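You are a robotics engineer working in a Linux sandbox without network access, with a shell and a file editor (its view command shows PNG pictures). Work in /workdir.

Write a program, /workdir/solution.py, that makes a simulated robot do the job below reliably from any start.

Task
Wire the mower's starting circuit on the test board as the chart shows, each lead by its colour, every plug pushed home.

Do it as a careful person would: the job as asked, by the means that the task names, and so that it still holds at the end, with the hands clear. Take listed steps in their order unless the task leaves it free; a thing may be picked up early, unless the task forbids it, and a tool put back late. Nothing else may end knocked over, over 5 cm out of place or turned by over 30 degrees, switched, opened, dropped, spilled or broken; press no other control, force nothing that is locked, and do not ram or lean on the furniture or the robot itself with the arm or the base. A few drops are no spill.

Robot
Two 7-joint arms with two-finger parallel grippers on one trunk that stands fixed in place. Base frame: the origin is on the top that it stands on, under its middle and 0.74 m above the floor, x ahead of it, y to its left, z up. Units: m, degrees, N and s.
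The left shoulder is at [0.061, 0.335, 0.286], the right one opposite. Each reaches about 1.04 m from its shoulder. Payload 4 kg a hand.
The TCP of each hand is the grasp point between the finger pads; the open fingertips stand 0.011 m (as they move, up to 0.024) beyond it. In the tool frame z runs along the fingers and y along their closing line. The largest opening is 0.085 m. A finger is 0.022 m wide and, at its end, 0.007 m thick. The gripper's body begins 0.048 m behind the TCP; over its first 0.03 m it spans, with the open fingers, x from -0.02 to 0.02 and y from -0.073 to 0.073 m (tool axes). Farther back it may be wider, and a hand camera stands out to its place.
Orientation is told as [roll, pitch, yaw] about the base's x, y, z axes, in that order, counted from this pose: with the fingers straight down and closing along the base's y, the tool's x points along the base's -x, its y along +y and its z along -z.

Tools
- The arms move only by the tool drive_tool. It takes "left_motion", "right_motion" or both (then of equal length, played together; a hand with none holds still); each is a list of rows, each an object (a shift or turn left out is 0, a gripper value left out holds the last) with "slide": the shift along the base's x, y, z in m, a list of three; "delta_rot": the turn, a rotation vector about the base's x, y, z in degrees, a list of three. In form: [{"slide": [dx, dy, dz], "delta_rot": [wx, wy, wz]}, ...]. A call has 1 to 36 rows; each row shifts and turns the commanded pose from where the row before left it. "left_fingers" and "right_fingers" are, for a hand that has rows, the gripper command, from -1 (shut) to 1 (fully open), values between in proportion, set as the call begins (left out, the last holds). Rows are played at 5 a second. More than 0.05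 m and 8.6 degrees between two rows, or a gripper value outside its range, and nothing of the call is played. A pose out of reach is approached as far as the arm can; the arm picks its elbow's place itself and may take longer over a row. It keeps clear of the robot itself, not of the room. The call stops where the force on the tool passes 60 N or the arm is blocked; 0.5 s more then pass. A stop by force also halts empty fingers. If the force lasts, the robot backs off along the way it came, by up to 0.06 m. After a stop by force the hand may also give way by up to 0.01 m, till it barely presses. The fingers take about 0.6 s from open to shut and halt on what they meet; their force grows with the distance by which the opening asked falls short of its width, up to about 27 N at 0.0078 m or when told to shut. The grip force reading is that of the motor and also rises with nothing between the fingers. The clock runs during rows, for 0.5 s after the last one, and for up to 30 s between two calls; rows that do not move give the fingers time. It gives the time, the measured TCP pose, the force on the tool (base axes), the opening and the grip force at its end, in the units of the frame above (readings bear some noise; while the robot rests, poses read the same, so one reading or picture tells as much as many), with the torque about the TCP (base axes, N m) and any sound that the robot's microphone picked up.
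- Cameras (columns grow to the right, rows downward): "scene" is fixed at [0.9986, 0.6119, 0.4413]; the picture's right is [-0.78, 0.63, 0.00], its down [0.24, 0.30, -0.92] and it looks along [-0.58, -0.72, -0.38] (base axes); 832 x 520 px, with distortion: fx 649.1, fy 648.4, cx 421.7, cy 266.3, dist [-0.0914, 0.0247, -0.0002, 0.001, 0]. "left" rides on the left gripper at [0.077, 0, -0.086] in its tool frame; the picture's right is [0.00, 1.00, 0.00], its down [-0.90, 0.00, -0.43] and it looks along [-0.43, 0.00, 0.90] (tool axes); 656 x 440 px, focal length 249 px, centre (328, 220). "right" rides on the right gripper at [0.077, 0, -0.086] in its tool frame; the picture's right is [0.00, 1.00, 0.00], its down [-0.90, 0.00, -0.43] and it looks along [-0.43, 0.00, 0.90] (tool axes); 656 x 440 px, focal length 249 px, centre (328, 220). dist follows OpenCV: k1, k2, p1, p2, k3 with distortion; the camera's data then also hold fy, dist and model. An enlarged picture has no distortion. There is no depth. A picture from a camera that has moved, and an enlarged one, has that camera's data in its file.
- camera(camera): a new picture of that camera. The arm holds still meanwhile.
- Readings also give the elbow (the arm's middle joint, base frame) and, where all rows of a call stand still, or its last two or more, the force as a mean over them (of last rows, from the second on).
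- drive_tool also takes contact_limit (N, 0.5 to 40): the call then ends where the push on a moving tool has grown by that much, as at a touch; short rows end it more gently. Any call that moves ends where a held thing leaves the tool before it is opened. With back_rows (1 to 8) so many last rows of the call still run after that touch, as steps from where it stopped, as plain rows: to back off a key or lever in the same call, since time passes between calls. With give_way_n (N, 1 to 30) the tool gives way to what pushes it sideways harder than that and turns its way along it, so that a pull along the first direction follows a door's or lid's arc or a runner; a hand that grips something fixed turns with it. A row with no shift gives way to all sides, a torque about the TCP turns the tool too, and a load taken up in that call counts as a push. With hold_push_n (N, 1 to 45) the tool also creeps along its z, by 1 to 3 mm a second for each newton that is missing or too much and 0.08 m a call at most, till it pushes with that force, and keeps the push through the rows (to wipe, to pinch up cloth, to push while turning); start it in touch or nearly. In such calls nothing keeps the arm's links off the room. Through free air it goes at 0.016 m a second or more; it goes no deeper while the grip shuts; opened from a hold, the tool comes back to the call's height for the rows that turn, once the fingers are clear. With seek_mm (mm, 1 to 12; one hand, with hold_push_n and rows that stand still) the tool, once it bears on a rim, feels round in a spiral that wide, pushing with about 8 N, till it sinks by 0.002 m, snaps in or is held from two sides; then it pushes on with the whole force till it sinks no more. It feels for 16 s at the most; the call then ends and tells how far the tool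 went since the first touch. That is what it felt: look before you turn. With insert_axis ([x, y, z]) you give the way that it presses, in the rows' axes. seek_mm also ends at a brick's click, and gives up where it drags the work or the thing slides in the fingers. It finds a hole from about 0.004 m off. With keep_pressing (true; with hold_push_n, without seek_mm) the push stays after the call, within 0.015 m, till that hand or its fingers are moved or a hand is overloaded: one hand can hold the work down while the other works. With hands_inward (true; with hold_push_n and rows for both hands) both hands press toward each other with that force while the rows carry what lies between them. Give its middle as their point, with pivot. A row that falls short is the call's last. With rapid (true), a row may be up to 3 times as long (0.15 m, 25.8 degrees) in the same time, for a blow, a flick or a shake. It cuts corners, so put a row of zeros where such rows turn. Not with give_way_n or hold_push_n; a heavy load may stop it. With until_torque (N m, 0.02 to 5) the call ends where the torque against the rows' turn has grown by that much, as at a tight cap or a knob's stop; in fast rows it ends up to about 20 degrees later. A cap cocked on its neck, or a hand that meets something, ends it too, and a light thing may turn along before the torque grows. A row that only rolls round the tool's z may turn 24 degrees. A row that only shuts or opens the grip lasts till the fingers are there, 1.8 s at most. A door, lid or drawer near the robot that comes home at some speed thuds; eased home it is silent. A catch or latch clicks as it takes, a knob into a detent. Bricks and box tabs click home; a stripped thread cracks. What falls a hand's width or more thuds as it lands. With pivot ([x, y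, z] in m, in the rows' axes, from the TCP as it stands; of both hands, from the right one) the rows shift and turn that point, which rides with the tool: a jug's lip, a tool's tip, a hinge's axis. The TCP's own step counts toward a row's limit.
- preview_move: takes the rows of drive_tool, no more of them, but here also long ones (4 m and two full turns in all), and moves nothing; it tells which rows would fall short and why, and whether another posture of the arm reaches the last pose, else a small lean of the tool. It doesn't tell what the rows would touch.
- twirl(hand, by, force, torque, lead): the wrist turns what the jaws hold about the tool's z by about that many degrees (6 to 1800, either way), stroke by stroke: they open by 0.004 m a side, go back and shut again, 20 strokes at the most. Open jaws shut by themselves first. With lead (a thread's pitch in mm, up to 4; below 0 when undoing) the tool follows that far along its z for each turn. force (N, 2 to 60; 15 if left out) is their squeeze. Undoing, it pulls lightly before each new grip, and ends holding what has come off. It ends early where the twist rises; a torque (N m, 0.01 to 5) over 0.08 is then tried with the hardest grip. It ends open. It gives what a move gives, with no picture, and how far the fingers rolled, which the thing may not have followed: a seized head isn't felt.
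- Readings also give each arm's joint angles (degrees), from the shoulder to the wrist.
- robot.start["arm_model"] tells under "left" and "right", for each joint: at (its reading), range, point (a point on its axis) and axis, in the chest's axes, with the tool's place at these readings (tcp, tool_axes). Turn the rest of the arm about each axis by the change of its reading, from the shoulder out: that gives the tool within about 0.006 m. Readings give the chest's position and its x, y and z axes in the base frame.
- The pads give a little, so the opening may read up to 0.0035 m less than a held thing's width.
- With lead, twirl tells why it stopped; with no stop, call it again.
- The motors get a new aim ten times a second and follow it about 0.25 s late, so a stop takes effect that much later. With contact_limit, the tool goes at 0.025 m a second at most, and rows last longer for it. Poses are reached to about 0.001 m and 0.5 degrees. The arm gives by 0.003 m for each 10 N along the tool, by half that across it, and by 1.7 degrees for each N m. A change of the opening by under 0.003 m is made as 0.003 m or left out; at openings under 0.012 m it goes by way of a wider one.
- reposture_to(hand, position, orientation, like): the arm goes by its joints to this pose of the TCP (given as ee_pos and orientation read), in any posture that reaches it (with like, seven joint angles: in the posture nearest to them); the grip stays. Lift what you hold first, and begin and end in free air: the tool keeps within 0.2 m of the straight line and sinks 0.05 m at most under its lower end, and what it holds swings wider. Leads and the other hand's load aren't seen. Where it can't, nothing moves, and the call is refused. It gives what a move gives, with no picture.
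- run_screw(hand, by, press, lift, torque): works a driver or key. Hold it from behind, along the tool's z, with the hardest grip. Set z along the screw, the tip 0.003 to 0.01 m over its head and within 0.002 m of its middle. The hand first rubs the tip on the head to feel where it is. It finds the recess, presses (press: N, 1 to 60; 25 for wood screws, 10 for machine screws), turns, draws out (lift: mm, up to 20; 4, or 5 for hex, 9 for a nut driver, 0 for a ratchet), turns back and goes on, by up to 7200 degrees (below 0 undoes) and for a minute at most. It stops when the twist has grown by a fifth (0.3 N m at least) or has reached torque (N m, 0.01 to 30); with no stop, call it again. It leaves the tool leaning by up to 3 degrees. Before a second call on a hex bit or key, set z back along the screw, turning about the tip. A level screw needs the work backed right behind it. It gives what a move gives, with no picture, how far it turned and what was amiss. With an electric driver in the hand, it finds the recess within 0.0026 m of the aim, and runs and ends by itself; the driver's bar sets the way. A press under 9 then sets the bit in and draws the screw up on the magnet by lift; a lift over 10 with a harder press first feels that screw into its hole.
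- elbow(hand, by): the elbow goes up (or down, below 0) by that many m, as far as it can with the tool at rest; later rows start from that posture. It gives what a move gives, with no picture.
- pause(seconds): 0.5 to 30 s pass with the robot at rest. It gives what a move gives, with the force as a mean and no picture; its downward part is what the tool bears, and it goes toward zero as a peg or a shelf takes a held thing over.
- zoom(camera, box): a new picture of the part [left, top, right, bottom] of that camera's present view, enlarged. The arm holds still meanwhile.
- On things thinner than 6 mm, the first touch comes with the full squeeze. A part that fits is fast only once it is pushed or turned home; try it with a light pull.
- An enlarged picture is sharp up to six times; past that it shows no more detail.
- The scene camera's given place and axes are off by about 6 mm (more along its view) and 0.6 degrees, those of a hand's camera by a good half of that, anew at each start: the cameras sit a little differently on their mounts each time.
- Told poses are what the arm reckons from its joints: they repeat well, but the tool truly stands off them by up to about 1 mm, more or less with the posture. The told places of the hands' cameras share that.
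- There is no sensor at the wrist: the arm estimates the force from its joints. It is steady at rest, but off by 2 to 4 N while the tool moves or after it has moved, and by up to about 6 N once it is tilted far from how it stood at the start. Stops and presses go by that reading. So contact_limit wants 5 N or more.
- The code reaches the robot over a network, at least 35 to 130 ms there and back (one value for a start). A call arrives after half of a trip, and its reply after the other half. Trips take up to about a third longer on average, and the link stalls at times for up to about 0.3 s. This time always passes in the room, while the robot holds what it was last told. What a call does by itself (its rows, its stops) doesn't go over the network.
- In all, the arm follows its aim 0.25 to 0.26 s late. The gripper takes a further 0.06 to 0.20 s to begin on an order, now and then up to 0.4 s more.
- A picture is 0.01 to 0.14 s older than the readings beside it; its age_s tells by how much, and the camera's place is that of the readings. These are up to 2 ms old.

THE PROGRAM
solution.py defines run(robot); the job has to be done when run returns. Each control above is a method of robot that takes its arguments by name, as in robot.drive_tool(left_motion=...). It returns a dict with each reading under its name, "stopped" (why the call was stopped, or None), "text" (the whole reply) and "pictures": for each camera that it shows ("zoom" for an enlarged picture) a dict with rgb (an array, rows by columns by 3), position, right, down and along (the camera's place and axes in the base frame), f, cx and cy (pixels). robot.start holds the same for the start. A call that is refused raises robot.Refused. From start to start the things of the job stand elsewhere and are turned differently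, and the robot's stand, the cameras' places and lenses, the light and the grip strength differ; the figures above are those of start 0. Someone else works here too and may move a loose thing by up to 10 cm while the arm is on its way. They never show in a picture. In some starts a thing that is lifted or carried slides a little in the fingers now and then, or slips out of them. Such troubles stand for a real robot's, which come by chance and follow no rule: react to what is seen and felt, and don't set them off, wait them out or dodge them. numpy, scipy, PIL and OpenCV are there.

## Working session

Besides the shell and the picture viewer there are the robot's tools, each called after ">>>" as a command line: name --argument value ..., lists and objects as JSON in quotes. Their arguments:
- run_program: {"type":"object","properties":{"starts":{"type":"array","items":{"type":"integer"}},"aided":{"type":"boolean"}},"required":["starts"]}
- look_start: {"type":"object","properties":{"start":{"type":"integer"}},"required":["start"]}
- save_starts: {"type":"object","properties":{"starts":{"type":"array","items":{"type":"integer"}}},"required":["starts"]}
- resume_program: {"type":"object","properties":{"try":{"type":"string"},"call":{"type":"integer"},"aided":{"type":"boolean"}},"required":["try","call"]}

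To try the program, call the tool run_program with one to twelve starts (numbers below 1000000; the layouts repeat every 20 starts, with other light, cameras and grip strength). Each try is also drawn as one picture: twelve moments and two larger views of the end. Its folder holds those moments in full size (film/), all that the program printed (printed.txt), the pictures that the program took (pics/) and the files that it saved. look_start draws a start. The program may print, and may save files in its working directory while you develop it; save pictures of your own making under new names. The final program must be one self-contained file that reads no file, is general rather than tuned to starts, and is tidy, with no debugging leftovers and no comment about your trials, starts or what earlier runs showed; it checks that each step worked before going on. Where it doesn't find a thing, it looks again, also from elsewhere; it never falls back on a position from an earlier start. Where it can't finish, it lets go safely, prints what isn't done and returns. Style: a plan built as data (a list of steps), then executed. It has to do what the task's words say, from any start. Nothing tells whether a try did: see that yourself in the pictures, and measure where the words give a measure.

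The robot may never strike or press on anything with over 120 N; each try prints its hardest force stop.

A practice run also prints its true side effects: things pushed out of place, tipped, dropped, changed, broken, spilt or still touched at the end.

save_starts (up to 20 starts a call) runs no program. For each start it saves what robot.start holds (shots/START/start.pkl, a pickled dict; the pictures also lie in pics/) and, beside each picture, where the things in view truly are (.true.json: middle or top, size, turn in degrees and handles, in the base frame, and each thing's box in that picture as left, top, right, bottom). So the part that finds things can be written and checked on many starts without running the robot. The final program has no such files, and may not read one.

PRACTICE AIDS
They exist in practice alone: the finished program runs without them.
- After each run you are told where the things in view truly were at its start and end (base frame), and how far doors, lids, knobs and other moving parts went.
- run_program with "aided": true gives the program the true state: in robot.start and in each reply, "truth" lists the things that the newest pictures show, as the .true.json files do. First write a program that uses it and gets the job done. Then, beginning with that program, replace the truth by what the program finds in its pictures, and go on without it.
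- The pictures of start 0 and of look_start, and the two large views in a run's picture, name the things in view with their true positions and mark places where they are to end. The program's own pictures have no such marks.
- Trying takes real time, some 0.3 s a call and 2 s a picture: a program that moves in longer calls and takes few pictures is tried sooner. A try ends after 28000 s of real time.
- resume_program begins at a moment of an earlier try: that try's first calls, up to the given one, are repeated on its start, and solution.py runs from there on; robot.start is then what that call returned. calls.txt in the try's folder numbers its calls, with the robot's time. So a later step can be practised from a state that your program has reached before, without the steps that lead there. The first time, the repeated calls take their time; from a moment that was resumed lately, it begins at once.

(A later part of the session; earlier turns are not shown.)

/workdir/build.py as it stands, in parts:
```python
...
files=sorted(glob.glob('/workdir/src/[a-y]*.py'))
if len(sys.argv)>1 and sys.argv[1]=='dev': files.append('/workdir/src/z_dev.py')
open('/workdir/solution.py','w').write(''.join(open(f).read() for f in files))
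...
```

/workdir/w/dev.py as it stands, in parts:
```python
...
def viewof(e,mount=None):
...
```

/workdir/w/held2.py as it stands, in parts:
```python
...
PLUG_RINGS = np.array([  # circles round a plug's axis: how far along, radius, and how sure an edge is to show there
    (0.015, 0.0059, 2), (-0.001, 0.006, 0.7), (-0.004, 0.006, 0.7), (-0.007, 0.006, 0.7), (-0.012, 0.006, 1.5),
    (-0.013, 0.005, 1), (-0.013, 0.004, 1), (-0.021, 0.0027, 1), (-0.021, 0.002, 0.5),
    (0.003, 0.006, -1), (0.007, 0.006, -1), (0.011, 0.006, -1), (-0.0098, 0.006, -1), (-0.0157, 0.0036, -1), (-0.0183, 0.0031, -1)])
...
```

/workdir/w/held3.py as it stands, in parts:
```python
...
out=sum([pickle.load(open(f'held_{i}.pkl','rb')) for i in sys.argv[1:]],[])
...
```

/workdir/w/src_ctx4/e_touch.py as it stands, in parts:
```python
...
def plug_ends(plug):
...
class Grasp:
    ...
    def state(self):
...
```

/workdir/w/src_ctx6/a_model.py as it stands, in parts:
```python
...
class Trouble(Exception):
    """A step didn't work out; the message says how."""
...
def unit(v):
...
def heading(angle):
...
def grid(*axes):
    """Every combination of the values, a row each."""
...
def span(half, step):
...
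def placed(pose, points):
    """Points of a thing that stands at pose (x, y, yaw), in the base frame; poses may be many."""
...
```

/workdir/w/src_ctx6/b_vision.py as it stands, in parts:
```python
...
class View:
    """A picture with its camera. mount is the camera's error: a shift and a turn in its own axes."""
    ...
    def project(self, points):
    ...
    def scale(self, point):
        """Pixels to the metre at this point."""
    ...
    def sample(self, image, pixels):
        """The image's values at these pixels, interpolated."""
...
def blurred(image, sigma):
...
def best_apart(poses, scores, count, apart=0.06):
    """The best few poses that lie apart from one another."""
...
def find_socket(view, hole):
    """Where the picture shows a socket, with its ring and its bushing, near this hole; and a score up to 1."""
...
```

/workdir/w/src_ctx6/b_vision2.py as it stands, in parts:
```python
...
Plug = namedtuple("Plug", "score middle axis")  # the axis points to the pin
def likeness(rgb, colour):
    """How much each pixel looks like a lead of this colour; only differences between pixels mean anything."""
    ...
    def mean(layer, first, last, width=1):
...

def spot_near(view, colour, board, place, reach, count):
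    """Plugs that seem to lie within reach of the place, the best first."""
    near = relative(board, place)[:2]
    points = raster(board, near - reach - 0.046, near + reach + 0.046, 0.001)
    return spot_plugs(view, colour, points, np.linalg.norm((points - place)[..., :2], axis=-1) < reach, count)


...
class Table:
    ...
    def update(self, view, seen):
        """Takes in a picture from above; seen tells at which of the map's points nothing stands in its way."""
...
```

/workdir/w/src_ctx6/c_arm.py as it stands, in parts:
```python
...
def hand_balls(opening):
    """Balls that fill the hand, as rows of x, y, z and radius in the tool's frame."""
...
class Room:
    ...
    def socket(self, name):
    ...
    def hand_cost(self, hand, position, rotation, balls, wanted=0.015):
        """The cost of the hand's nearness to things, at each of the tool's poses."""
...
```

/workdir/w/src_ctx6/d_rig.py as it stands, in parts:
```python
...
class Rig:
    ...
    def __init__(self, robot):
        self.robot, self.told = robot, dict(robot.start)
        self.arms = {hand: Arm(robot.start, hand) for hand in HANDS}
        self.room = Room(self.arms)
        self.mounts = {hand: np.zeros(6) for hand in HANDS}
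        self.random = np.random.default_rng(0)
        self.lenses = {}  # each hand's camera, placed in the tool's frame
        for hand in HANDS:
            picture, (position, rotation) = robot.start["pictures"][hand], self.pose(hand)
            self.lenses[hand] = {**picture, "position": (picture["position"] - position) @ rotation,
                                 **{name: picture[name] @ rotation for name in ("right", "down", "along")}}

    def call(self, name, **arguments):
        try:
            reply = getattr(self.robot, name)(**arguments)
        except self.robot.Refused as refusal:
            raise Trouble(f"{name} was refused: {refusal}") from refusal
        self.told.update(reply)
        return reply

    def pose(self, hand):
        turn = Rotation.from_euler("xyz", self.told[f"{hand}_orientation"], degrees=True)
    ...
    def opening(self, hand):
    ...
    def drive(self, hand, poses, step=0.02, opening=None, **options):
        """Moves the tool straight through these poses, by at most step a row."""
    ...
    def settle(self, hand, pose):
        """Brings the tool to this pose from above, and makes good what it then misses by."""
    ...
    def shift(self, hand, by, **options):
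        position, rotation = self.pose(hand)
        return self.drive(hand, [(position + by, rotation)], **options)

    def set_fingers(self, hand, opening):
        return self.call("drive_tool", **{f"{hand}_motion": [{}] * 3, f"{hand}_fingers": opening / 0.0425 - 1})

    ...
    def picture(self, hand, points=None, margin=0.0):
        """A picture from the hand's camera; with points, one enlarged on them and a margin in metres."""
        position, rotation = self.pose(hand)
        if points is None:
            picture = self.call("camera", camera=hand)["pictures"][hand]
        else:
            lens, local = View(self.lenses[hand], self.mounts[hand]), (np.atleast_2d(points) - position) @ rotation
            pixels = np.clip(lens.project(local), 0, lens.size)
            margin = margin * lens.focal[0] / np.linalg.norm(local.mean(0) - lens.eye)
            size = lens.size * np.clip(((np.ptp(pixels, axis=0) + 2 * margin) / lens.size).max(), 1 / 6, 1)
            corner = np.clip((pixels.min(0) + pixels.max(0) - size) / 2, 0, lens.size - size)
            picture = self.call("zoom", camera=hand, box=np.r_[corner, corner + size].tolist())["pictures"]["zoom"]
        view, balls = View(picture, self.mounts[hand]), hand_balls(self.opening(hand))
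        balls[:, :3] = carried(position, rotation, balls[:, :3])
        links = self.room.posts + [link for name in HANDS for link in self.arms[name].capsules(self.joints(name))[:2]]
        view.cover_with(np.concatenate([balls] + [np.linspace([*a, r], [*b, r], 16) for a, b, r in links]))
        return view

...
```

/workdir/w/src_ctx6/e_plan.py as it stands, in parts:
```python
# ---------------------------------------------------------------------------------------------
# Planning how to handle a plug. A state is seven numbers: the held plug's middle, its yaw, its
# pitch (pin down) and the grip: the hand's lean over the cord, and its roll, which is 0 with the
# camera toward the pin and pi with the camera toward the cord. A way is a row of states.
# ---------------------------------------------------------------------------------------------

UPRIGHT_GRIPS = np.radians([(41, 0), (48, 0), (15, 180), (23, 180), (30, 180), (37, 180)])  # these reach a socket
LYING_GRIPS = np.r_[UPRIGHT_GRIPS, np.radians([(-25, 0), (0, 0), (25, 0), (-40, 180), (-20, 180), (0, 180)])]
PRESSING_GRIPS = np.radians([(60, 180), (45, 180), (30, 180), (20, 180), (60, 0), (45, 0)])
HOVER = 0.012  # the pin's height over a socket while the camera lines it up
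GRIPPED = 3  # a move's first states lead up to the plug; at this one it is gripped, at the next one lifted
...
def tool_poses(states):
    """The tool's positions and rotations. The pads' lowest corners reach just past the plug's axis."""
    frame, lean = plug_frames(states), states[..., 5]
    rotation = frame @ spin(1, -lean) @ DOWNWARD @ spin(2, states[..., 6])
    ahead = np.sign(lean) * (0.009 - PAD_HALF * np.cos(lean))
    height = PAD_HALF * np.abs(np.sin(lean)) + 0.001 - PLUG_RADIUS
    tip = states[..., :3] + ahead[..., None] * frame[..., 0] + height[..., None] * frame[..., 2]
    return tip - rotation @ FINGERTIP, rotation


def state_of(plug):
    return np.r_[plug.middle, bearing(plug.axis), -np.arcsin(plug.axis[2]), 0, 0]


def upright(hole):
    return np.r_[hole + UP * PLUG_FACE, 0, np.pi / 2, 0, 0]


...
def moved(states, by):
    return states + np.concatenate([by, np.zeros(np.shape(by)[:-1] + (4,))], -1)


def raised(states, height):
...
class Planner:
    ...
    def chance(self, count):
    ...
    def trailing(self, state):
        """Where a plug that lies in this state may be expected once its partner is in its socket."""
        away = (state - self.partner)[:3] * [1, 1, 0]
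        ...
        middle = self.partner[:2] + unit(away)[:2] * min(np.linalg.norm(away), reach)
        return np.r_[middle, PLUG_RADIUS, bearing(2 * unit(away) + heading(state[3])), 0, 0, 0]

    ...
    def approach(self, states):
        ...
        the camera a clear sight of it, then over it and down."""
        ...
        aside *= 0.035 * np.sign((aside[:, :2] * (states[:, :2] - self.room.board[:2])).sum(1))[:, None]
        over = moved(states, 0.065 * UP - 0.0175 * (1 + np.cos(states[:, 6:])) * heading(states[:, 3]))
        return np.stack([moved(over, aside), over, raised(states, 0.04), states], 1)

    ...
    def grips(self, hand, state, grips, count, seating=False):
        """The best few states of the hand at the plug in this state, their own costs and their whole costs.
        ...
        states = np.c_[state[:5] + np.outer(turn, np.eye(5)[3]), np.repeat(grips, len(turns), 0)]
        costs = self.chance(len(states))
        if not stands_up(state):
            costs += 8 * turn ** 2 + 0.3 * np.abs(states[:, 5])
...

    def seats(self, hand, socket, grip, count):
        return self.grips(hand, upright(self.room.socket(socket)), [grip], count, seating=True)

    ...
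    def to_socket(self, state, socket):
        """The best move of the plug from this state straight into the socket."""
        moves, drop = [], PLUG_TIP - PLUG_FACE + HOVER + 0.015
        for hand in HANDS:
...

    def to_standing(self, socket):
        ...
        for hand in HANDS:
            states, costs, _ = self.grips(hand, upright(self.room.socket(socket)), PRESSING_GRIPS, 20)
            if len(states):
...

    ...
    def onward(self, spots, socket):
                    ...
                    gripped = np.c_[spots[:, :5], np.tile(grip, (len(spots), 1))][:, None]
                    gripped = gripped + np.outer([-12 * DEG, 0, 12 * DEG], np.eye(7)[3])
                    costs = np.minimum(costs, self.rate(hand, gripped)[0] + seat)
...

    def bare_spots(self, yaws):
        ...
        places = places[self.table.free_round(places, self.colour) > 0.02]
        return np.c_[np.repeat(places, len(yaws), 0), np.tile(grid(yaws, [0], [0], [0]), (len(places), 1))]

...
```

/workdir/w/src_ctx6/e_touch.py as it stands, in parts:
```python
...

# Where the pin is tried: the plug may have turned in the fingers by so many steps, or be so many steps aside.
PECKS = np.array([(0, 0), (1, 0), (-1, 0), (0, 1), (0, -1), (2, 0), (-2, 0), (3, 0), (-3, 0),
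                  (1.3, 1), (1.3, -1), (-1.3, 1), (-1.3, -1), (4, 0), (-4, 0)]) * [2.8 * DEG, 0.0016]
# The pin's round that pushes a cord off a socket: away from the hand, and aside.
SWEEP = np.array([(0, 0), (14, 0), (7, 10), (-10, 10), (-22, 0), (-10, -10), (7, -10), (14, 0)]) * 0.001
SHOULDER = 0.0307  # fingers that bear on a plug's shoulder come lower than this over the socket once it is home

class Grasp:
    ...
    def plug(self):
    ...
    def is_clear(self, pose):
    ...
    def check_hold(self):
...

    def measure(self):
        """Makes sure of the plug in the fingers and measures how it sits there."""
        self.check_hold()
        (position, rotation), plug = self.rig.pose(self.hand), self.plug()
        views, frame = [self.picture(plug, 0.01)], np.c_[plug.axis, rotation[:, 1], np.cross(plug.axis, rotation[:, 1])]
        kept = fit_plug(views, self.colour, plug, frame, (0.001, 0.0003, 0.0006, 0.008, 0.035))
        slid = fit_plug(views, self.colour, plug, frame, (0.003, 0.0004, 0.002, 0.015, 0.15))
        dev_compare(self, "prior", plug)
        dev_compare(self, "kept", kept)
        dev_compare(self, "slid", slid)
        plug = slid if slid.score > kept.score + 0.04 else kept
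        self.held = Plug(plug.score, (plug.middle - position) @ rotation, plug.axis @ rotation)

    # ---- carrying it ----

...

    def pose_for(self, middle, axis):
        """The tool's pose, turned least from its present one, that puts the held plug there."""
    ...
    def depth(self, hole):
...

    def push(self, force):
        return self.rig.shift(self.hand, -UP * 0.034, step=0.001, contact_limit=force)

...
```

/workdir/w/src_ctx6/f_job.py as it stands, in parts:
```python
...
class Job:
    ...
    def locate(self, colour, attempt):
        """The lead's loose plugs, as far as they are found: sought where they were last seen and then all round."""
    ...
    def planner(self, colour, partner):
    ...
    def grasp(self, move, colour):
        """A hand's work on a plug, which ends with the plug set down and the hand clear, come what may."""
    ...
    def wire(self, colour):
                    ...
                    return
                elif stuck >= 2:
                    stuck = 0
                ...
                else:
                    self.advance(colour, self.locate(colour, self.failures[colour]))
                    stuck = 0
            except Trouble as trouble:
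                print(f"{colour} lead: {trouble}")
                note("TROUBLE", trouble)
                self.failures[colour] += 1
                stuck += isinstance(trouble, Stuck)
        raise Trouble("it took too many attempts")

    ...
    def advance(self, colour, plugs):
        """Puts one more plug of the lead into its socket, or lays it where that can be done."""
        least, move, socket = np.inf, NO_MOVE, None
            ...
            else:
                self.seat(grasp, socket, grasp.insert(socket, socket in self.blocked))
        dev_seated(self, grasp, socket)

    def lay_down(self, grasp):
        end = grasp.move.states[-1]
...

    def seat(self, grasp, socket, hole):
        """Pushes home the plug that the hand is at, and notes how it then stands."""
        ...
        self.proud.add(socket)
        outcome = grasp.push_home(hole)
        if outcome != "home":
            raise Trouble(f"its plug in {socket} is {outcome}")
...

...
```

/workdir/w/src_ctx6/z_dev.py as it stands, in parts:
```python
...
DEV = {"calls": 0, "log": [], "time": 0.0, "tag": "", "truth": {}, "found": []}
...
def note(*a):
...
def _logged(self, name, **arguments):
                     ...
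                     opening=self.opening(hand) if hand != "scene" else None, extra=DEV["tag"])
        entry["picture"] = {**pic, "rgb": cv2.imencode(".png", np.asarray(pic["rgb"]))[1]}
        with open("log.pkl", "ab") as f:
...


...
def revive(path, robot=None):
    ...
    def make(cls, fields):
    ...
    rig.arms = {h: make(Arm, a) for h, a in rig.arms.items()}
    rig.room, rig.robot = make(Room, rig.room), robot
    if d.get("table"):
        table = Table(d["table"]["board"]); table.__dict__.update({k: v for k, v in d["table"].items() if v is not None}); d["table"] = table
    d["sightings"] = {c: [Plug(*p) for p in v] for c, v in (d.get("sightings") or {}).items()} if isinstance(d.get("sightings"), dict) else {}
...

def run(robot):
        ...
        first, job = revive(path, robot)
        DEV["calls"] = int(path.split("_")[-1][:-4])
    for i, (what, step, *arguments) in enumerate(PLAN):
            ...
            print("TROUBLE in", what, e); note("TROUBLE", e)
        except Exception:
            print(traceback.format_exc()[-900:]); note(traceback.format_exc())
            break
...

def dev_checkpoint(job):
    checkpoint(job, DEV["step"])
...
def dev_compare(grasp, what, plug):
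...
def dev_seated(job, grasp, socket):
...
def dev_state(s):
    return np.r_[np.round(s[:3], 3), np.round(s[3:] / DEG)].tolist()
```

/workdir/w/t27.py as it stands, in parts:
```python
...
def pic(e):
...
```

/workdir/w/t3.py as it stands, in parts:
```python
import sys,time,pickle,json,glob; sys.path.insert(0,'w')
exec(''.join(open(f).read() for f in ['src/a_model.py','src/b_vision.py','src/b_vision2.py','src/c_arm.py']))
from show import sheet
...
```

View /workdir/w/a.png

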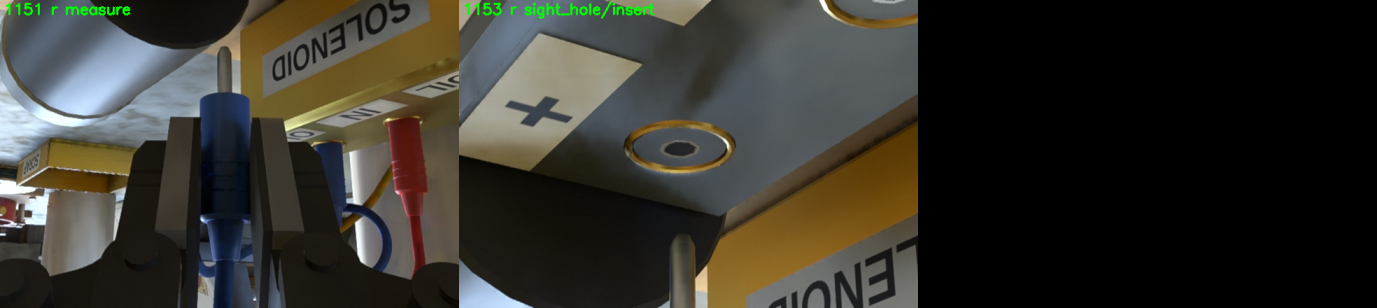

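```bash
cd /workdir; cat runs/017_*/moves.txt | grep -o "{'.*" | sed 's/[0-9]\+\.[0-9]*/N/g' | cut -c1-150 | sort | uniq -c | sort -rn | head -20; cat runs/017_*/moves.txt | sed 's/.* q\[[^]]*\]//; s/\[[^]]*\]//; s/{.*//; s/[0-9]\+\(\.[0-9]*\)\?/N/g' | cut -c1-170 | sort | uniq -c | sort -rn | head -20; cat w/held3.py
```

```text
    410 {'stops so far': 2}
    408 {'stops so far': '1, the hardest at 60 N'}
     13 {'stops so far': 1}
      4 {'left hand out of reach, approached as far as the arm can': 'row 1 (row 1: the arm would meet the other arm; short by N m and N degrees)', "left join
      2 {'stopped (left hand)': 'the held thing left the tool; the commanded pose is now the measured one'}
      2 {'right hand out of reach, approached as far as the arm can': 'row 18 (row 18: joint 6 at its end (1 is at the shoulder); short by N m and N degrees)'
      2 {'right hand out of reach, approached as far as the arm can': 'row 10 (row 10: joint 6 at its end (1 is at the shoulder); short by N m and N degrees)'
      1 {'stops so far': 2, 'stopped (left hand)': 'the held thing left the tool; the commanded pose is now the measured one'}
      1 {'stops so far': 1, 'stopped (left hand)': 'the held thing left the tool; the commanded pose is now the measured one'}
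      1 {'stopped (right hand)': 'the held thing left the tool; the commanded pose is now the measured one'}
      1 {'right hand out of reach, approached as far as the arm can': 'row 7 (row 7: joint 6 at its end (1 is at the shoulder); short by N m and N degrees)', 
      1 {'right hand out of reach, approached as far as the arm can': 'row 2 (row 2: joint 6 at its end (1 is at the shoulder); short by N m and N degrees)', 
      1 {'right hand out of reach, approached as far as the arm can': 'row 18 (row 18: joint 6, 7 at its end (1 is at the shoulder); short by N m and N degree
      1 {'right hand out of reach, approached as far as the arm can': 'row 12 (row 12: joint 6 at its end (1 is at the shoulder); short by N m and N degrees)'
      1 {'right hand out of reach, approached as far as the arm can': 'row 11 (row 11: joint 4, 7 at its end (1 is at the shoulder); short by N m and N degree
      1 {'right hand out of reach, approached as far as the arm can': "row 12 (row 12: the arm would meet the robot's body; short by N m and N degrees)", "rig
      1 {'right hand out of reach, approached as far as the arm can': "row 1 (row 1: the arm would meet the robot's body; short by N m and N degrees)", "right
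      1 {'left hand out of reach, approached as far as the arm can': 'row 8 (row 8: joint 6 at its end (1 is at the shoulder); short by N m and N degrees)', "
      1 {'left hand out of reach, approached as far as the arm can': 'row 5 (row 5: the arm would meet the other arm; short by N m and N degrees)', "left join
      1 {'left hand out of reach, approached as far as the arm can': 'row 15 (row 15: joint 6 at its end (1 is at the shoulder); short by N m and N degrees)',
  10885    
    475   stopped in row N (right hand): the force on the tool changed by as much as was asked; the commanded pose now lies on the row's line, as far along as the tool got 
    182   stopped in row N (left hand): the force on the tool changed by as much as was asked; the commanded pose now lies on the row's line, as far along as the tool got 
      5   stopped (left hand): the held thing left the tool; the commanded pose is now the measured one 
      3   stopped in row N (left hand): the held thing left the tool; the commanded pose is now the measured one 
      3   stopped (right hand): the held thing left the tool; the commanded pose is now the measured one 
      2   stopped in row N (right hand): the force on the tool passed its limit at N N (the readings are from after the stop); the commanded pose is now the measured one 
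      2   stopped in row N (left hand): the arm was blocked; the commanded pose is now the measured one 
      1   stopped in row N (right hand): the held thing left the tool; the commanded pose is now the measured one 
from held import *
out=sum([pickle.load(open(f'held_{i}.pkl','rb')) for i in sys.argv[1:]],[])
for name,S in (('cord side',[o for o in out if H[o[0]]['grip'][1]]),('pin side',[o for o in out if not H[o[0]]['grip'][1]])):
    E=np.abs([np.r_[o[1],o[2]] for o in S]); print(name,len(S)); print(np.percentile(E,[50,75,90,97,100],axis=0).round(1).tolist()); print('score',np.percentile([o[3].score for o in S],[0,3,10,50]).round(2))
    B=[o for o in S if abs(o[1][0])>3.5 or abs(o[1][1])>(3.5 if name=='cord side' else 6) or o[3].score<0.5]; print(len(B))
    for o in B[:14]: e=H[o[0]]; print(o[0],e['run'],e['call'],o[6],e['grip'],e['t']['tilt'],o[1].round(1),round(o[2],1),round(o[3].score,2))
```

```bash
cd /workdir; grep -h "snap\|pop" runs/017_*/moves.txt | cut -c1-400 | head -3;  grep -h "snap" runs/017_*/notes.txt | head -3; cat runs/017_*/moves.txt | grep -o "'heard': .*" | sort | uniq -c; grep -a -c . runs/017_start205/moves.txt
```

```text
607 t1096.1 drive right [0.368, -0.1888, 0.1464] [-0.3, 63.6, 59.5] F[0.0, -0.8, 0.8] op 0.0076 28.2 q[50.9, 60.2, 20.8, 75.3, 8.8, 104.6, -152.9]  stopped in row 22 (right hand): the force on the tool changed by as much as was asked; the commanded pose now lies on the row's line, as far along as the tool got {"right joints allow a turn about the tool's z of": [80.0, -360.0], 'heard': 'snap', 'sto
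649 t1175.4 drive left [0.3667, -0.0001, 0.1065] [0.2, -51.7, 179.6] F[-2.3, 3.0, 29.5] op 0.0115 27.6 q[30.1, 64.1, -2.1, 59.1, -23.0, 102.6, -26.9]   {"left joints allow a turn about the tool's z of": [250.0, -170.0], 'heard': 'snap'}
952 t1698.1 drive right [0.3756, 0.0354, 0.099] [-4.8, 67.7, -34.3] F[0.6, -0.4, -0.6] op 0.0115 27.4 q[21.5, 68.2, -0.3, 67.8, -46.2, 97.6, 145.0]  stopped in row 21 (right hand): the force on the tool changed by as much as was asked; the commanded pose now lies on the row's line, as far along as the tool got {"right joints allow a turn about the tool's z of": [330.0, -100.0], 'heard': 'snap', 's
[607 t1096] shoulder 34 tilt 27 0.0067 0.0076 h 27.88 snap
[649 t1175] shoulder 34 tilt 39 0.0115 0.0115 h 10.99 snap
[952 t1698] push 15 13.53 0.0115 snap
      1 'heard': 'pop', 'stopped in row 15 (right hand)': "the force on the tool changed by as much as was asked; the commanded pose now lies on the row's line, as far along as the tool got"}
      1 'heard': 'pop', 'stopped in row 6 (right hand)': 'the held thing left the tool; the commanded pose is now the measured one'}
      1 'heard': 'pop', 'stops so far': '1, the hardest at 60 N', 'stopped in row 1 (right hand)': 'the force on the tool passed its limit at 60 N (the readings are from after the stop); the commanded pose is now the measured one'}
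      1 'heard': 'pop', 'stops so far': '1, the hardest at 60 N', 'stopped in row 2 (right hand)': 'the force on the tool passed its limit at 60 N (the readings are from after the stop); the commanded pose is now the measured one'}
      5 'heard': 'pop', 'stops so far': '1, the hardest at 60 N'}
      3 'heard': 'pop', 'stops so far': 2}
     21 'heard': 'pop'}
      1 'heard': 'snap', 'stopped in row 13 (right hand)': "the force on the tool changed by as much as was asked; the commanded pose now lies on the row's line, as far along as the tool got"}
      1 'heard': 'snap', 'stopped in row 14 (left hand)': "the force on the tool changed by as much as was asked; the commanded pose now lies on the row's line, as far along as the tool got"}
      3 'heard': 'snap', 'stopped in row 14 (right hand)': "the force on the tool changed by as much as was asked; the commanded pose now lies on the row's line, as far along as the tool got"}
      3 'heard': 'snap', 'stopped in row 15 (right hand)': "the force on the tool changed by as much as was asked; the commanded pose now lies on the row's line, as far along as the tool got"}
      1 'heard': 'snap', 'stopped in row 16 (left hand)': "the force on the tool changed by as much as was asked; the commanded pose now lies on the row's line, as far along as the tool got"}
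      9 'heard': 'snap', 'stopped in row 16 (right hand)': "the force on the tool changed by as much as was asked; the commanded pose now lies on the row's line, as far along as the tool got"}
      4 'heard': 'snap', 'stopped in row 17 (right hand)': "the force on the tool changed by as much as was asked; the commanded pose now lies on the row's line, as far along as the tool got"}
      1 'heard': 'snap', 'stopped in row 18 (left hand)': "the force on the tool changed by as much as was asked; the commanded pose now lies on the row's line, as far along as the tool got"}
      5 'heard': 'snap', 'stopped in row 18 (right hand)': "the force on the tool changed by as much as was asked; the commanded pose now lies on the row's line, as far along as the tool got"}
      1 'heard': 'snap', 'stopped in row 19 (left hand)': "the force on the tool changed by as much as was asked; the commanded pose now lies on the row's line, as far along as the tool got"}
      4 'heard': 'snap', 'stopped in row 19 (right hand)': "the force on the tool changed by as much as was asked; the commanded pose now lies on the row's line, as far along as the tool got"}
      2 'heard': 'snap', 'stopped in row 20 (left hand)': "the force on the tool changed by as much as was asked; the commanded pose now lies on the row's line, as far along as the tool got"}
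      3 'heard': 'snap', 'stopped in row 20 (right hand)': "the force on the tool changed by as much as was asked; the commanded pose now lies on the row's line, as far along as the tool got"}
      1 'heard': 'snap', 'stopped in row 21 (left hand)': "the force on the tool changed by as much as was asked; the commanded pose now lies on the row's line, as far along as the tool got"}
      8 'heard': 'snap', 'stopped in row 21 (right hand)': "the force on the tool changed by as much as was asked; the commanded pose now lies on the row's line, as far along as the tool got"}
      1 'heard': 'snap', 'stopped in row 22 (left hand)': "the force on the tool changed by as much as was asked; the commanded pose now lies on the row's line, as far along as the tool got"}
      5 'heard': 'snap', 'stopped in row 22 (right hand)': "the force on the tool changed by as much as was asked; the commanded pose now lies on the row's line, as far along as the tool got"}
      1 'heard': 'snap', 'stopped in row 23 (right hand)': "the force on the tool changed by as much as was asked; the commanded pose now lies on the row's line, as far along as the tool got"}
      1 'heard': 'snap', 'stopped in row 24 (left hand)': "the force on the tool changed by as much as was asked; the commanded pose now lies on the row's line, as far along as the tool got"}
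      2 'heard': 'snap', 'stopped in row 24 (right hand)': "the force on the tool changed by as much as was asked; the commanded pose now lies on the row's line, as far along as the tool got"}
      1 'heard': 'snap', 'stopped in row 25 (left hand)': "the force on the tool changed by as much as was asked; the commanded pose now lies on the row's line, as far along as the tool got"}
      2 'heard': 'snap', 'stopped in row 26 (right hand)': "the force on the tool changed by as much as was asked; the commanded pose now lies on the row's line, as far along as the tool got"}
      1 'heard': 'snap', 'stopped in row 30 (left hand)': "the force on the tool changed by as much as was asked; the commanded pose now lies on the row's line, as far along as the tool got"}
      1 'heard': 'snap', 'stopped in row 34 (left hand)': "the force on the tool changed by as much as was asked; the commanded pose now lies on the row's line, as far along as the tool got"}
      1 'heard': 'snap', 'stops so far': '1, the hardest at 60 N', 'stopped in row 16 (right hand)': "the force on the tool changed by as much as was asked; the commanded pose now lies on the row's line, as far along as the tool got"}
      1 'heard': 'snap', 'stops so far': '1, the hardest at 60 N', 'stopped in row 17 (right hand)': "the force on the tool changed by as much as was asked; the commanded pose now lies on the row's line, as far along as the tool got"}
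      1 'heard': 'snap', 'stops so far': '1, the hardest at 60 N', 'stopped in row 22 (left hand)': "the force on the tool changed by as much as was asked; the commanded pose now lies on the row's line, as far along as the tool got"}
      1 'heard': 'snap', 'stops so far': '1, the hardest at 60 N', 'stopped in row 31 (left hand)': "the force on the tool changed by as much as was asked; the commanded pose now lies on the row's line, as far along as the tool got"}
      1 'heard': 'snap', 'stops so far': 2, 'stopped in row 11 (right hand)': "the force on the tool changed by as much as was asked; the commanded pose now lies on the row's line, as far along as the tool got"}
      1 'heard': 'snap', 'stops so far': 2, 'stopped in row 17 (right hand)': "the force on the tool changed by as much as was asked; the commanded pose now lies on the row's line, as far along as the tool got"}
      1 'heard': 'snap', 'stops so far': 2, 'stopped in row 18 (right hand)': "the force on the tool changed by as much as was asked; the commanded pose now lies on the row's line, as far along as the tool got"}
      1 'heard': 'snap', 'stops so far': 2, 'stopped in row 19 (right hand)': "the force on the tool changed by as much as was asked; the commanded pose now lies on the row's line, as far along as the tool got"}
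      1 'heard': 'snap', 'stops so far': 2, 'stopped in row 23 (left hand)': "the force on the tool changed by as much as was asked; the commanded pose now lies on the row's line, as far along as the tool got"}
      5 'heard': 'snap'}
      1 'heard': 'thud', 'stopped (left hand)': 'the held thing left the tool; the commanded pose is now the measured one'}
      1 'heard': 'thud', 'stopped (right hand)': 'the held thing left the tool; the commanded pose is now the measured one'}
      1 'heard': 'thud', 'stops so far': '1, the hardest at 60 N', 'stopped (right hand)': 'the held thing left the tool; the commanded pose is now the measured one'}
      1 'heard': 'thud', 'stops so far': '1, the hardest at 60 N'}
      1 'heard': 'thud, thud'}
805
```

```bash
cd /workdir; python3 - <<'E'
import re
def sub(path,a,b,n=1):
    s=open(path).read(); assert s.count(a)>=1,(path,a); open(path,'w').write(s.replace(a,b) if n==0 else s.replace(a,b,n))
# --- rig
R='src/d_rig.py'
sub(R,'''        self.random = np.random.default_rng(0)
''','''        self.random = np.random.default_rng(0)
        self.sounds = ""  # all that the microphone has picked up
''')
sub(R,'''        self.told.update(reply)
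        return reply
''','''        self.told.update(reply)
        self.sounds += str(reply.get("heard", ""))
        return reply
''')
sub(R,'''    def set_fingers(self, hand, opening):''','''    def nudge(self, hand, by):
        """Shifts the tool's aim, which may lie inside what it presses on, and waits for the force to settle."""
        count = int(np.linalg.norm(by) / 0.0015) + 1
        self.call("drive_tool", **{f"{hand}_motion": [{"slide": (by / count).tolist()}] * min(count, 33) + [{}] * 3})

    def set_fingers(self, hand, opening):''')
sub(R,'''        view, balls = View(picture, self.mounts[hand]), hand_balls(self.opening(hand))
''','''        (position, rotation), lens = self.pose(hand), self.lenses[hand]  # the camera is placed as the tool is told
        picture = {**picture, "position": position + rotation @ lens["position"],
                   **{name: rotation @ lens[name] for name in ("right", "down", "along")}}
        view, balls = View(picture, self.mounts[hand]), hand_balls(self.opening(hand))
''')
sub(R,'''        position, rotation = self.pose(hand)
        if points is None:
            picture = self.call("camera", camera=hand)["pictures"][hand]
        else:
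''','''        if points is None:
            picture = self.call("camera", camera=hand)["pictures"][hand]
        else:
            position, rotation = self.pose(hand)
''')
# --- vision
V='src/b_vision2.py'
sub(V,'''def spot_near(view,''','''PLUG_RINGS = np.array([  # circles round a plug: how far along it, radius, and how surely an edge shows there or doesn't
    (0.015, 0.0059, 2), (-0.001, 0.006, 0.7), (-0.004, 0.006, 0.7), (-0.007, 0.006, 0.7), (-0.012, 0.006, 1.5),
    (-0.013, 0.005, 1), (-0.013, 0.004, 1), (-0.021, 0.0027, 1), (-0.021, 0.002, 0.5), (0.003, 0.006, -1),
    (0.007, 0.006, -1), (0.011, 0.006, -1), (-0.0098, 0.006, -1), (-0.0157, 0.0036, -1), (-0.0183, 0.0031, -1)])


def fit_held(view, colour, expected, side):
    """The plug between fingers that close along side, as its rings show near the expected one; with a score,
    which is over 1 for a clear fit."""
    image, random = np.dstack([np.log(view.rgb + 12), likeness(view.rgb, colour)]), np.random.default_rng(0)
    near = np.cross(expected.axis, side)
    near *= np.sign(near @ (view.eye - expected.middle))
    sight = unit(np.cross(side, np.cross(expected.middle - view.eye, side)))
    frame, arc = np.array([sight, np.cross(side, sight), side]), np.radians(np.linspace(-54, 54, 15))[:, None]
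    (along, radius, weights), scale = PLUG_RINGS.T[..., None, None], view.scale(expected.middle)
    onward = view.project(expected.middle + 0.01 * expected.axis) - view.project(expected.middle)

    def plugs(x):
        """Middles, axes and directions to the near side, for shifts along the frame and turns in the fingers."""
        cos, sin = np.cos(x[:, 3:]), np.sin(x[:, 3:])
        return expected.middle + x[:, :3] @ frame, cos * expected.axis + sin * near, cos * near - sin * expected.axis

    def merits(x, blur):
        middles, axes, nears = (part[:, None, None] for part in plugs(x))
        pixels = view.project(middles + along * axes + radius * (np.cos(arc) * nears + np.sin(arc) * side))
        normals = unit(np.gradient(pixels, axis=2))[..., ::-1] * [-1, 1]
        normals *= np.sign(normals[0, 0, 7] @ onward)
        smooth = blurred(image, max(0.7, blur * scale))
        slopes = sum(view.sample(cv2.Sobel(smooth, -1, 1 - k, k), pixels) * normals[..., k, None] for k in (0, 1))
        slopes = slopes.reshape(len(x), -1, 3, 5, 4).mean(3) * max(0.7, blur * scale) / 6
        edges, face = np.linalg.norm(slopes[..., :3], axis=-1), -slopes[:, 0, :, 3] * (colour != "black")
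        return ((edges / (edges + 0.03) * weights[..., 0]).sum((1, 2)) / 15 + 0.3 * (face / (np.abs(face) + 0.03)).mean(1)
                - 0.03 * np.log1p((x / [0.0015, 0.0025, 0.0008, 6 * DEG]) ** 2).sum(1))

    tries, finds = grid([0], span(0.006, 0.0002), [0], span(18 * DEG, 0.75 * DEG)), []
    for row in best_apart(np.c_[tries[:, 1], 0.018 * tries[:, 3], tries], merits(tries, 0.00017), 6, 0.0007):
        x = row[2:]
        for size, blur in ((1, 0.00014), (0.6, 0.0001), (0.4, 0.00007), (0.2, 0.00007)):
            others = np.r_[[x], x + size * random.normal(size=(250, 4)) * [0.002, 0.0002, 0.0005, 0.8 * DEG]]
            merit = merits(others, blur)
            x = others[merit.argmax()]
        finds.append((merit.max(), *x))
    score, *x = max(finds)
    return Plug(score, *(part[0] for part in plugs(np.array([x]))[:2]))


def spot_near(view,''')
# --- planner: an eighth number
P='src/e_plan.py'
sub(P,'''# Planning how to handle a plug. A state is seven numbers: the held plug's middle, its yaw, its
# pitch (pin down) and the grip: the hand's lean over the cord, and its roll, which is 0 with the
# camera toward the pin and pi with the camera toward the cord. A way is a row of states.''',
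'''# Planning how to handle a plug. A state is eight numbers: the held plug's middle, its yaw, its
# pitch (pin down) and the grip: the hand's lean over the cord; its roll, which is 0 with the camera
# toward the pin and pi with the camera toward the cord; and how far it is set back from the pin.
# A way is a row of states.''')
sub(P,'''UPRIGHT_GRIPS = np.radians([(41, 0), (48, 0), (15, 180), (23, 180), (30, 180), (37, 180)])  # these reach a socket
LYING_GRIPS = np.r_[UPRIGHT_GRIPS, np.radians([(-25, 0), (0, 0), (25, 0), (-40, 180), (-20, 180), (0, 180)])]
PRESSING_GRIPS = np.radians([(60, 180), (45, 180), (30, 180), (20, 180), (60, 0), (45, 0)])
''','''UPRIGHT_GRIPS = np.r_[grid([41, 48], [0], [0]), grid([15, 23, 30, 37], [180], [0]),  # these reach a socket
                      grid([30], [180], [3.5])] * [DEG, DEG, 0.001]
LYING_GRIPS = np.r_[UPRIGHT_GRIPS, DEG * grid([-25, 0, 25], [0], [0]), DEG * grid([-40, -20, 0], [180], [0])]
PRESSING_GRIPS = DEG * np.r_[grid([20, 30, 45, 60], [180], [0]), grid([45, 60], [0], [0])]
PROUD = 0.007  # how high a plug stands in its socket before it is pushed home
''')
sub(P,"ahead = np.sign(lean) * (0.009 - PAD_HALF * np.cos(lean))","ahead = np.sign(lean) * (0.009 - PAD_HALF * np.cos(lean)) - states[..., 7]")
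sub(P,"-np.arcsin(plug.axis[2]), 0, 0]","-np.arcsin(plug.axis[2]), 0, 0, 0]")
sub(P,"0, np.pi / 2, 0, 0]","0, np.pi / 2, 0, 0, 0]")
sub(P,"np.zeros(np.shape(by)[:-1] + (4,))","np.zeros(np.shape(by)[:-1] + (5,))")
sub(P,"heading(state[3])), 0, 0, 0]","heading(state[3])), 0, 0, 0, 0]")
sub(P,"np.cos(states[:, 6:])","np.cos(states[:, 6:7])")
sub(P,"np.eye(7)[3]","np.eye(8)[3]")
sub(P,"grid(yaws, [0], [0], [0])","grid(yaws, [0], [0], [0], [0])")
sub(P,"        costs = self.chance(len(states))\n","        costs = self.chance(len(states)) + 150 * states[:, 7]\n")
sub(P,"return self.grips(hand, upright(self.room.socket(socket)), [grip], count, seating=True)","return self.grips(hand, raised(upright(self.room.socket(socket)), PROUD), [grip], count, seating=True)")
sub(P,"PLUG_TIP - PLUG_FACE + HOVER + 0.015","PLUG_TIP - PLUG_FACE - PROUD + HOVER + 0.015")
sub(P,"self.grips(hand, upright(self.room.socket(socket)), PRESSING_GRIPS, 20)","self.grips(hand, raised(upright(self.room.socket(socket)), 2 * PROUD), PRESSING_GRIPS, 20)")
E
cd w; sed -i 's/^from held import \*/from held import *\nimport dev/' held2.py; cat > held5.py <<'E'
from t27 import *
rnd=np.random.default_rng(int(sys.argv[1])); out=[]; t0=time.time()
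big=len(sys.argv)>2
for k,e in list(enumerate(H))[int(sys.argv[1])%2::2]:
    if e['grip'][0]<10: continue
    e=pic(e); v=viewof(e); pos,R=e['pose']; side=R[:,1]
    u=unit(e['cands'].mean(0)); m=e['c']-0.004*u; m=m-side*((m-pos)@side)
    w=np.cross(side,u); th=rnd.normal()*(5 if big else 3)*DEG
    ex=Plug(0,m+rnd.normal()*0.001*w+(rnd.uniform(-.005,.005) if big else rnd.normal()*0.001)*u,u*np.cos(th)+w*np.sin(th))
    p=fit_held(v,e['colour'],ex,side)
    errs=[((p.middle+0.029*p.axis-e['c']-0.025*cu), np.cross(cu,p.axis)@side/DEG,cu) for cu in e['cands']]
    tip,da,cu=min(errs,key=lambda x:abs(x[1]))
    out.append((k,np.array([tip@cu,tip@np.cross(side,cu),tip@side])*1000,da,p,ex,(u@v.axes[2]),e['colour']))
pickle.dump(out,open(f'held_{sys.argv[1]}.pkl','wb')); print((time.time()-t0)/len(out))
E
python3 held3.py 0 1 | head -30; (python3 held5.py 0 & python3 held5.py 1; wait); python3 held3.py 0 1
```

```text
cord side 334
[[0.7, 0.6, 0.4, 0.5], [1.1, 1.0, 0.8, 0.7], [1.6, 1.7, 1.2, 1.1], [2.3, 3.2, 1.6, 2.0], [4.0, 6.4, 3.7, 7.1]]
score [0.54 0.85 0.92 1.16]
6
172 207 741 black (30.0, 180.0) 1 [-1.5 -6.4 -1. ] -7.1 0.83
350 214 98 yellow (30.0, 180.0) 1 [ 0.9 -4.5  0.6] -0.4 0.86
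360 214 751 red (23.0, 180.0) 1 [-4.  -2.6 -0.7] -0.6 1.3
23 201 1262 black (30.0, 180.0) 10 [-2.4 -5.5 -0.4] -6.6 0.73
231 208 1298 blue (37.0, 180.0) 12 [ 1.8  6.2 -0.1] 5.4 0.54
427 215 1244 black (30.0, 180.0) 90 [0.8 3.7 0.2] 0.5 0.94
pin side 56
[[0.5, 0.7, 0.5, 1.2], [0.8, 1.2, 1.0, 1.7], [1.4, 1.9, 1.4, 3.3], [2.0, 3.0, 1.8, 3.9], [2.6, 4.7, 3.0, 4.8]]
score [0.93 1.01 1.04 1.33]
0
0.41525652011235553
0.4134865144286493
cord side 334
[[0.7, 0.6, 0.4, 0.5], [1.1, 1.0, 0.8, 0.7], [1.6, 1.7, 1.2, 1.1], [2.3, 3.2, 1.6, 2.0], [4.0, 6.4, 3.7, 7.1]]
score [0.54 0.85 0.92 1.16]
7
172 207 741 black (30.0, 180.0) 1 [-1.5 -6.4 -1. ] -7.1 0.83
350 214 98 yellow (30.0, 180.0) 1 [ 0.9 -4.5  0.6] -0.4 0.86
360 214 751 red (23.0, 180.0) 1 [-4.  -2.6 -0.7] -0.6 1.3
23 201 1262 black (30.0, 180.0) 10 [-2.4 -5.5 -0.4] -6.6 0.73
231 208 1298 blue (37.0, 180.0) 12 [ 1.8  6.2 -0.1] 5.4 0.54
389 215 104 yellow (23.0, 180.0) 90 [-0.2  3.6  0.3] 1.3 1.14
427 215 1244 black (30.0, 180.0) 90 [0.8 3.7 0.2] 0.5 0.94
pin side 56
[[0.5, 0.7, 0.5, 1.2], [0.8, 1.2, 1.0, 1.7], [1.4, 1.9, 1.4, 3.3], [2.0, 3.0, 1.8, 3.9], [2.6, 4.7, 3.0, 4.8]]
score [0.93 1.01 1.04 1.33]
0
```

```bash
cd /workdir; python3 - <<'E'
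def sub(path,a,b,n=1):
    s=open(path).read(); assert s.count(a)>=1,(path,a); open(path,'w').write(s.replace(a,b,n))
T='src/e_touch.py'
s=open(T).read()
a=s.index('# Where the pin is tried'); b=s.index("# The pin's round")
s=s[:a]+'''# Where the pin is tried, from where the hole is thought to be: away from the hand, and aside.
PECKS = 0.001 * np.array([(0, 0), (0, 0), (1.6, 0), (-1.6, 0), (0, 1.5), (0, -1.5), (3.2, 0), (-3.2, 0),
                          (1.8, 1.7), (-1.8, -1.7), (1.8, -1.7), (-1.8, 1.7), (4.8, 0), (-4.8, 0)])
'''+s[b:]
a=s.index('SHOULDER = '); b=s.index('\n',a)
s=s[:a]+'''SHOULDER = PLUG_FACE + 0.013  # how high a plug's shoulder stands over its socket when it is home'''+s[b:]
a=s.index('    def measure(self):'); b=s.index('    # ---- carrying it')
s=s[:a]+'''    def measure(self):
        """Makes sure of the plug in the fingers and measures how it sits there. Tells whether it showed clearly."""
        self.check_hold()
        (position, rotation), plug = self.rig.pose(self.hand), self.plug()
        view = self.picture(plug, 0.01)
        dev_compare(self, "prior", plug)
        plug = fit_held(view, self.colour, plug, rotation[:, 1])
        dev_compare(self, "held", plug)
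        if plug.score > 0.87:
            self.held = Plug(plug.score, (plug.middle - position) @ rotation, plug.axis @ rotation)
        return plug.score > 0.87

'''+s[b:]
a=s.index('    def push(self, force):')
s=s[:a]+'''    def level_axes(self):
        """The level directions away from the hand and aside."""
        rotation = self.rig.pose(self.hand)[1]
        return np.array([unit(rotation[:, 2] * [1, 1, 0]), rotation[:, 1]])

    def sight_hole(self, socket):
        """Holds the plug upright over the socket, measures it and gives where the camera shows the hole."""
        hole = self.room.socket(socket)
        self.rig.drive(self.hand, [self.pose_for(hole + UP * (PLUG_TIP + HOVER), -UP)])
        self.measure()
        seen, score = find_socket(self.rig.picture(self.hand, hole, 0.015), hole)
        note("socket", round(score, 2), 1000 * (seen - hole))
        return seen if score > 0.3 else hole

    def sweep(self, hole):
        """Pushes aside, with the pin, a cord that may lie on the socket."""
        rig, hand = self.rig, self.hand
        position, rotation = self.pose_for(hole + UP * (PLUG_TIP + 0.0015), -UP)
        places = position + SWEEP @ self.level_axes()
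        rig.drive(hand, [(places[0], rotation)], step=0.002, contact_limit=6)
        rig.drive(hand, [(place, rotation) for place in places if self.is_clear((place, rotation))], step=0.004, contact_limit=8)
        rig.shift(hand, HOVER * UP)

    def is_in(self, hole, depth):
        """Whether the pin is this deep in the hole, as the arm tells it and as a picture shows it."""
        if self.depth(hole) < depth:
            return False
        clear, plug = self.measure(), self.plug()
        note("   in?", clear, 1000 * self.depth(hole), 1000 * (plug_ends(plug)[1] - hole)[:2], np.degrees(np.arccos(-plug.axis[2])))
        return self.depth(hole) > (depth if clear else 0.006) and -plug.axis[2] > np.cos(9 * DEG)

    def press(self, force, travel):
        """Presses down with this force, giving way to side loads, till a plug snaps home or the hand has sunk by
        travel; then eases off. Tells whether it snapped."""
        rig, hand = self.rig, self.hand
        start, rest, snaps = rig.pose(hand)[0], rig.force(hand), rig.sounds.count("snap")
        aim = start.copy()
        for _ in range(8):
            load, position = rig.force(hand) - rest, rig.pose(hand)[0]
            note("      load", load, 1000 * (position - start), rig.opening(hand))
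            if rig.sounds.count("snap") > snaps or start[2] - position[2] > travel:
                break
            give = np.clip((position[2] - aim[2] + 0.003) / (max(load[2], 0) + 3), 0.0003, 0.001)
            step = np.r_[0.0003 * np.clip(load[:2], -8, 8), -np.clip(give * (force - load[2]), 0, 0.009)]
            rig.nudge(hand, step)
            aim += step
        rig.nudge(hand, rig.pose(hand)[0] - aim)
        note("   pressed", force, "snap" if rig.sounds.count("snap") > snaps else "-", rig.force(hand) - rest)
        return rig.sounds.count("snap") > snaps

    def insert(self, socket, sweep):
        """Lines the plug up over the socket, feels for the hole and pushes the pin in as far as the grip allows.
        Gives where the hole is, and whether the plug has snapped home."""
        rig, hand, hole = self.rig, self.hand, self.sight_hole(socket)
        if sweep:
            self.sweep(hole)
            hole = self.sight_hole(socket)
        for offset in PECKS @ self.level_axes():
            rig.settle(hand, self.pose_for(hole + offset + UP * (PLUG_TIP + 0.003), -UP))
            rig.shift(hand, -UP * 0.012, step=0.0008, contact_limit=7)
            note("peck", 1000 * offset, "depth", 1000 * self.depth(hole))
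            if self.is_in(hole, 0.003):
                position, rotation = rig.pose(hand)
                left = PLUG_TIP - PLUG_FACE - self.depth(hole)
                free = np.isfinite(self.room.hand_cost(hand, position - left * UP, rotation, hand_balls(2 * PLUG_RADIUS)))
                snapped = self.press(22, left + 0.002) if free else self.press(10, left - PROUD)
                if snapped or self.is_in(hole, 0.0055):
                    place, self.held = self.plug().middle, None
                    return np.r_[(place[:2] + hole[:2]) / 2, self.room.socket(socket)[2]], snapped
            rig.shift(hand, UP * (0.005 + max(self.depth(hole), 0)), step=0.004)
            self.measure()
        raise Trouble(f"the hole of {socket} wasn't found")

    def pinch(self, place):
        """Shuts the fingers with their lowest corners just past this place, and gives the width between them."""
        rig, hand, rotation = self.rig, self.hand, self.rig.pose(self.hand)[1]
        corner = FINGERTIP - [PAD_HALF * np.sign(rotation[2, 0]), 0, 0]
        rig.set_fingers(hand, OPEN)
        rig.settle(hand, (place + 0.0025 * self.level_axes()[0] - rotation @ corner, rotation))
        rig.set_fingers(hand, 0.0)
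        note("   pinch", rig.opening(hand))
        return rig.opening(hand)

    def push_home(self, hole):
        """Pushes the plug that stands in the hole by its shoulder. Tells "home", "proud" or, with no plug there, "gone"."""
        for force in (32, 42):
            if self.pinch(hole + UP * (SHOULDER + 0.006)) < 0.003:
                return "gone"
            if self.press(force, 0.009) or 0.004 < self.pinch(hole + UP * (SHOULDER + 0.0023)) < 0.0095:
                return "home"
        return "proud"

'''
open(T,'w').write(s)
J='src/f_job.py'
sub(J,"self.seat(grasp, socket, grasp.insert(socket, socket in self.blocked))","self.seat(grasp, socket, *grasp.insert(socket, socket in self.blocked))")
sub(J,'''    def seat(self, grasp, socket, hole):''','''    def seat(self, grasp, socket, hole, snapped):''')
sub(J,"        outcome = grasp.push_home(hole)\n        if outcome",'        outcome = "home" if snapped else grasp.push_home(hole)\n        if outcome')
sub(J,"        dev_seated(self, grasp, socket)\n","        dev_seated(self, grasp, socket)\n        return socket is not None\n")
sub(J,'''or lays it where that can be done."""''','''or lays it where that can be done. Tells which."""''')
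sub(J,'''                    self.advance(colour, self.locate(colour, self.failures[colour]))
                    stuck = 0
''','''                    stuck = 0 if self.advance(colour, self.locate(colour, self.failures[colour])) else stuck + 1
''')
sub(J,"elif stuck >= 2:","elif stuck >= 3:")
sub(J,"stuck += isinstance(trouble, Stuck)","stuck += 1.5 * isinstance(trouble, Stuck)\n                dev_failure(self)")
sub(J,'''                print(f"{colour} lead: {trouble}")\n''','')
D='src/z_dev.py'
sub(D,'''def dev_checkpoint(job):''','''class DevAbort(BaseException):
    pass


def dev_failure(job):
    if sum(job.failures.values()) > DEV.get("base", 0) + DEV_LIMIT:
        raise DevAbort()


def dev_checkpoint(job):''')
sub(D,'DEV = {','DEV_LIMIT = 3\nDEV = {')
sub(D,'''        except Exception:
''','''        except DevAbort:
            print("aborted in", what)
            break
        except Exception:
''')
sub(D,'''        DEV["calls"] = int(''','''        DEV["base"] = sum(job.failures.values())
        DEV["calls"] = int(''')
sub(D,'''    rig.room, rig.robot = make(Room, rig.room), robot
''','''    rig.room, rig.robot = make(Room, rig.room), robot
    rig.__dict__.setdefault("sounds", "")
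''')
sub(D,'''        entry["picture"] = {**pic,''','''        if hand != "scene":
            p, R = self.pose(hand); lens = self.lenses[hand]
            pic = {**pic, "position": p + R @ lens["position"], **{n: R @ lens[n] for n in ("right", "down", "along")}}
        entry["picture"] = {**pic,''')
sub(D,"np.round(s[3:] / DEG)].tolist()","np.round(s[3:7] / DEG), s[7]].tolist()")
E
python3 build.py dev; cd w; cat > t45.py <<'E'
from dev import *
for run,st in [('217',353),('205',445),('215',933),('210',339)]:
    _,job=revive(f'/workdir/runs/017_start{run}/state_{st}.pkl'); room=job.room
    pl=job.planner('blue',upright(room.socket('solenoid OUT')))
    for q,yaw in [((0.014,0.285),37),((-0.021,0.282),45),((0.036,0.267),19),((-0.007,0.238),55),((-0.06,0.286),90)]:
        s=state_of(Plug(0,placed(room.board,[*q,0.006]),heading(np.array(yaw*DEG))))
        t=time.time(); m=pl.to_socket(s,'motor +'); print(run,q,round(m.cost,1),m.hand,m.hand and (dev_state(m.states[GRIPPED]),dev_state(m.states[-1])),round(time.time()-t,1))
E
python3 t45.py
```

```text
217 (0.014, 0.285) inf None None 0.0
217 (-0.021, 0.282) inf None None 0.0
217 (0.036, 0.267) 2.8 left ([0.248, -0.182, 0.006, 5.0, -0.0, 37.0, 180.0, 0.0], [0.266, -0.397, 0.074, 75.0, 90.0, 37.0, 180.0, 0.0]) 0.1
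217 (-0.007, 0.238) inf None None 0.0
217 (-0.06, 0.286) inf None None 0.0
205 (0.014, 0.285) inf None None 0.0
205 (-0.021, 0.282) inf None None 0.0
205 (0.036, 0.267) inf None None 0.0
205 (-0.007, 0.238) inf None None 0.0
205 (-0.06, 0.286) inf None None 0.0
215 (0.014, 0.285) 2.4 left ([0.227, -0.114, 0.006, 30.0, -0.0, 37.0, 180.0, 0.0], [0.266, -0.347, 0.074, 75.0, 90.0, 37.0, 180.0, 0.0]) 0.1
215 (-0.021, 0.282) 2.8 left ([0.192, -0.117, 0.006, 31.0, -0.0, 37.0, 180.0, 0.0], [0.266, -0.347, 0.074, 75.0, 90.0, 37.0, 180.0, 0.0]) 0.1
215 (0.036, 0.267) 2.2 left ([0.249, -0.132, 0.006, 19.0, 0.0, 37.0, 180.0, 0.0], [0.266, -0.347, 0.074, 75.0, 90.0, 37.0, 180.0, 0.0]) 0.1
215 (-0.007, 0.238) inf None None 0.0
215 (-0.06, 0.286) inf None None 0.0
210 (0.014, 0.285) inf None None 0.0
210 (-0.021, 0.282) inf None None 0.0
210 (0.036, 0.267) inf None None 0.0
210 (-0.007, 0.238) inf None None 0.0
210 (-0.06, 0.286) inf None None 0.0
```

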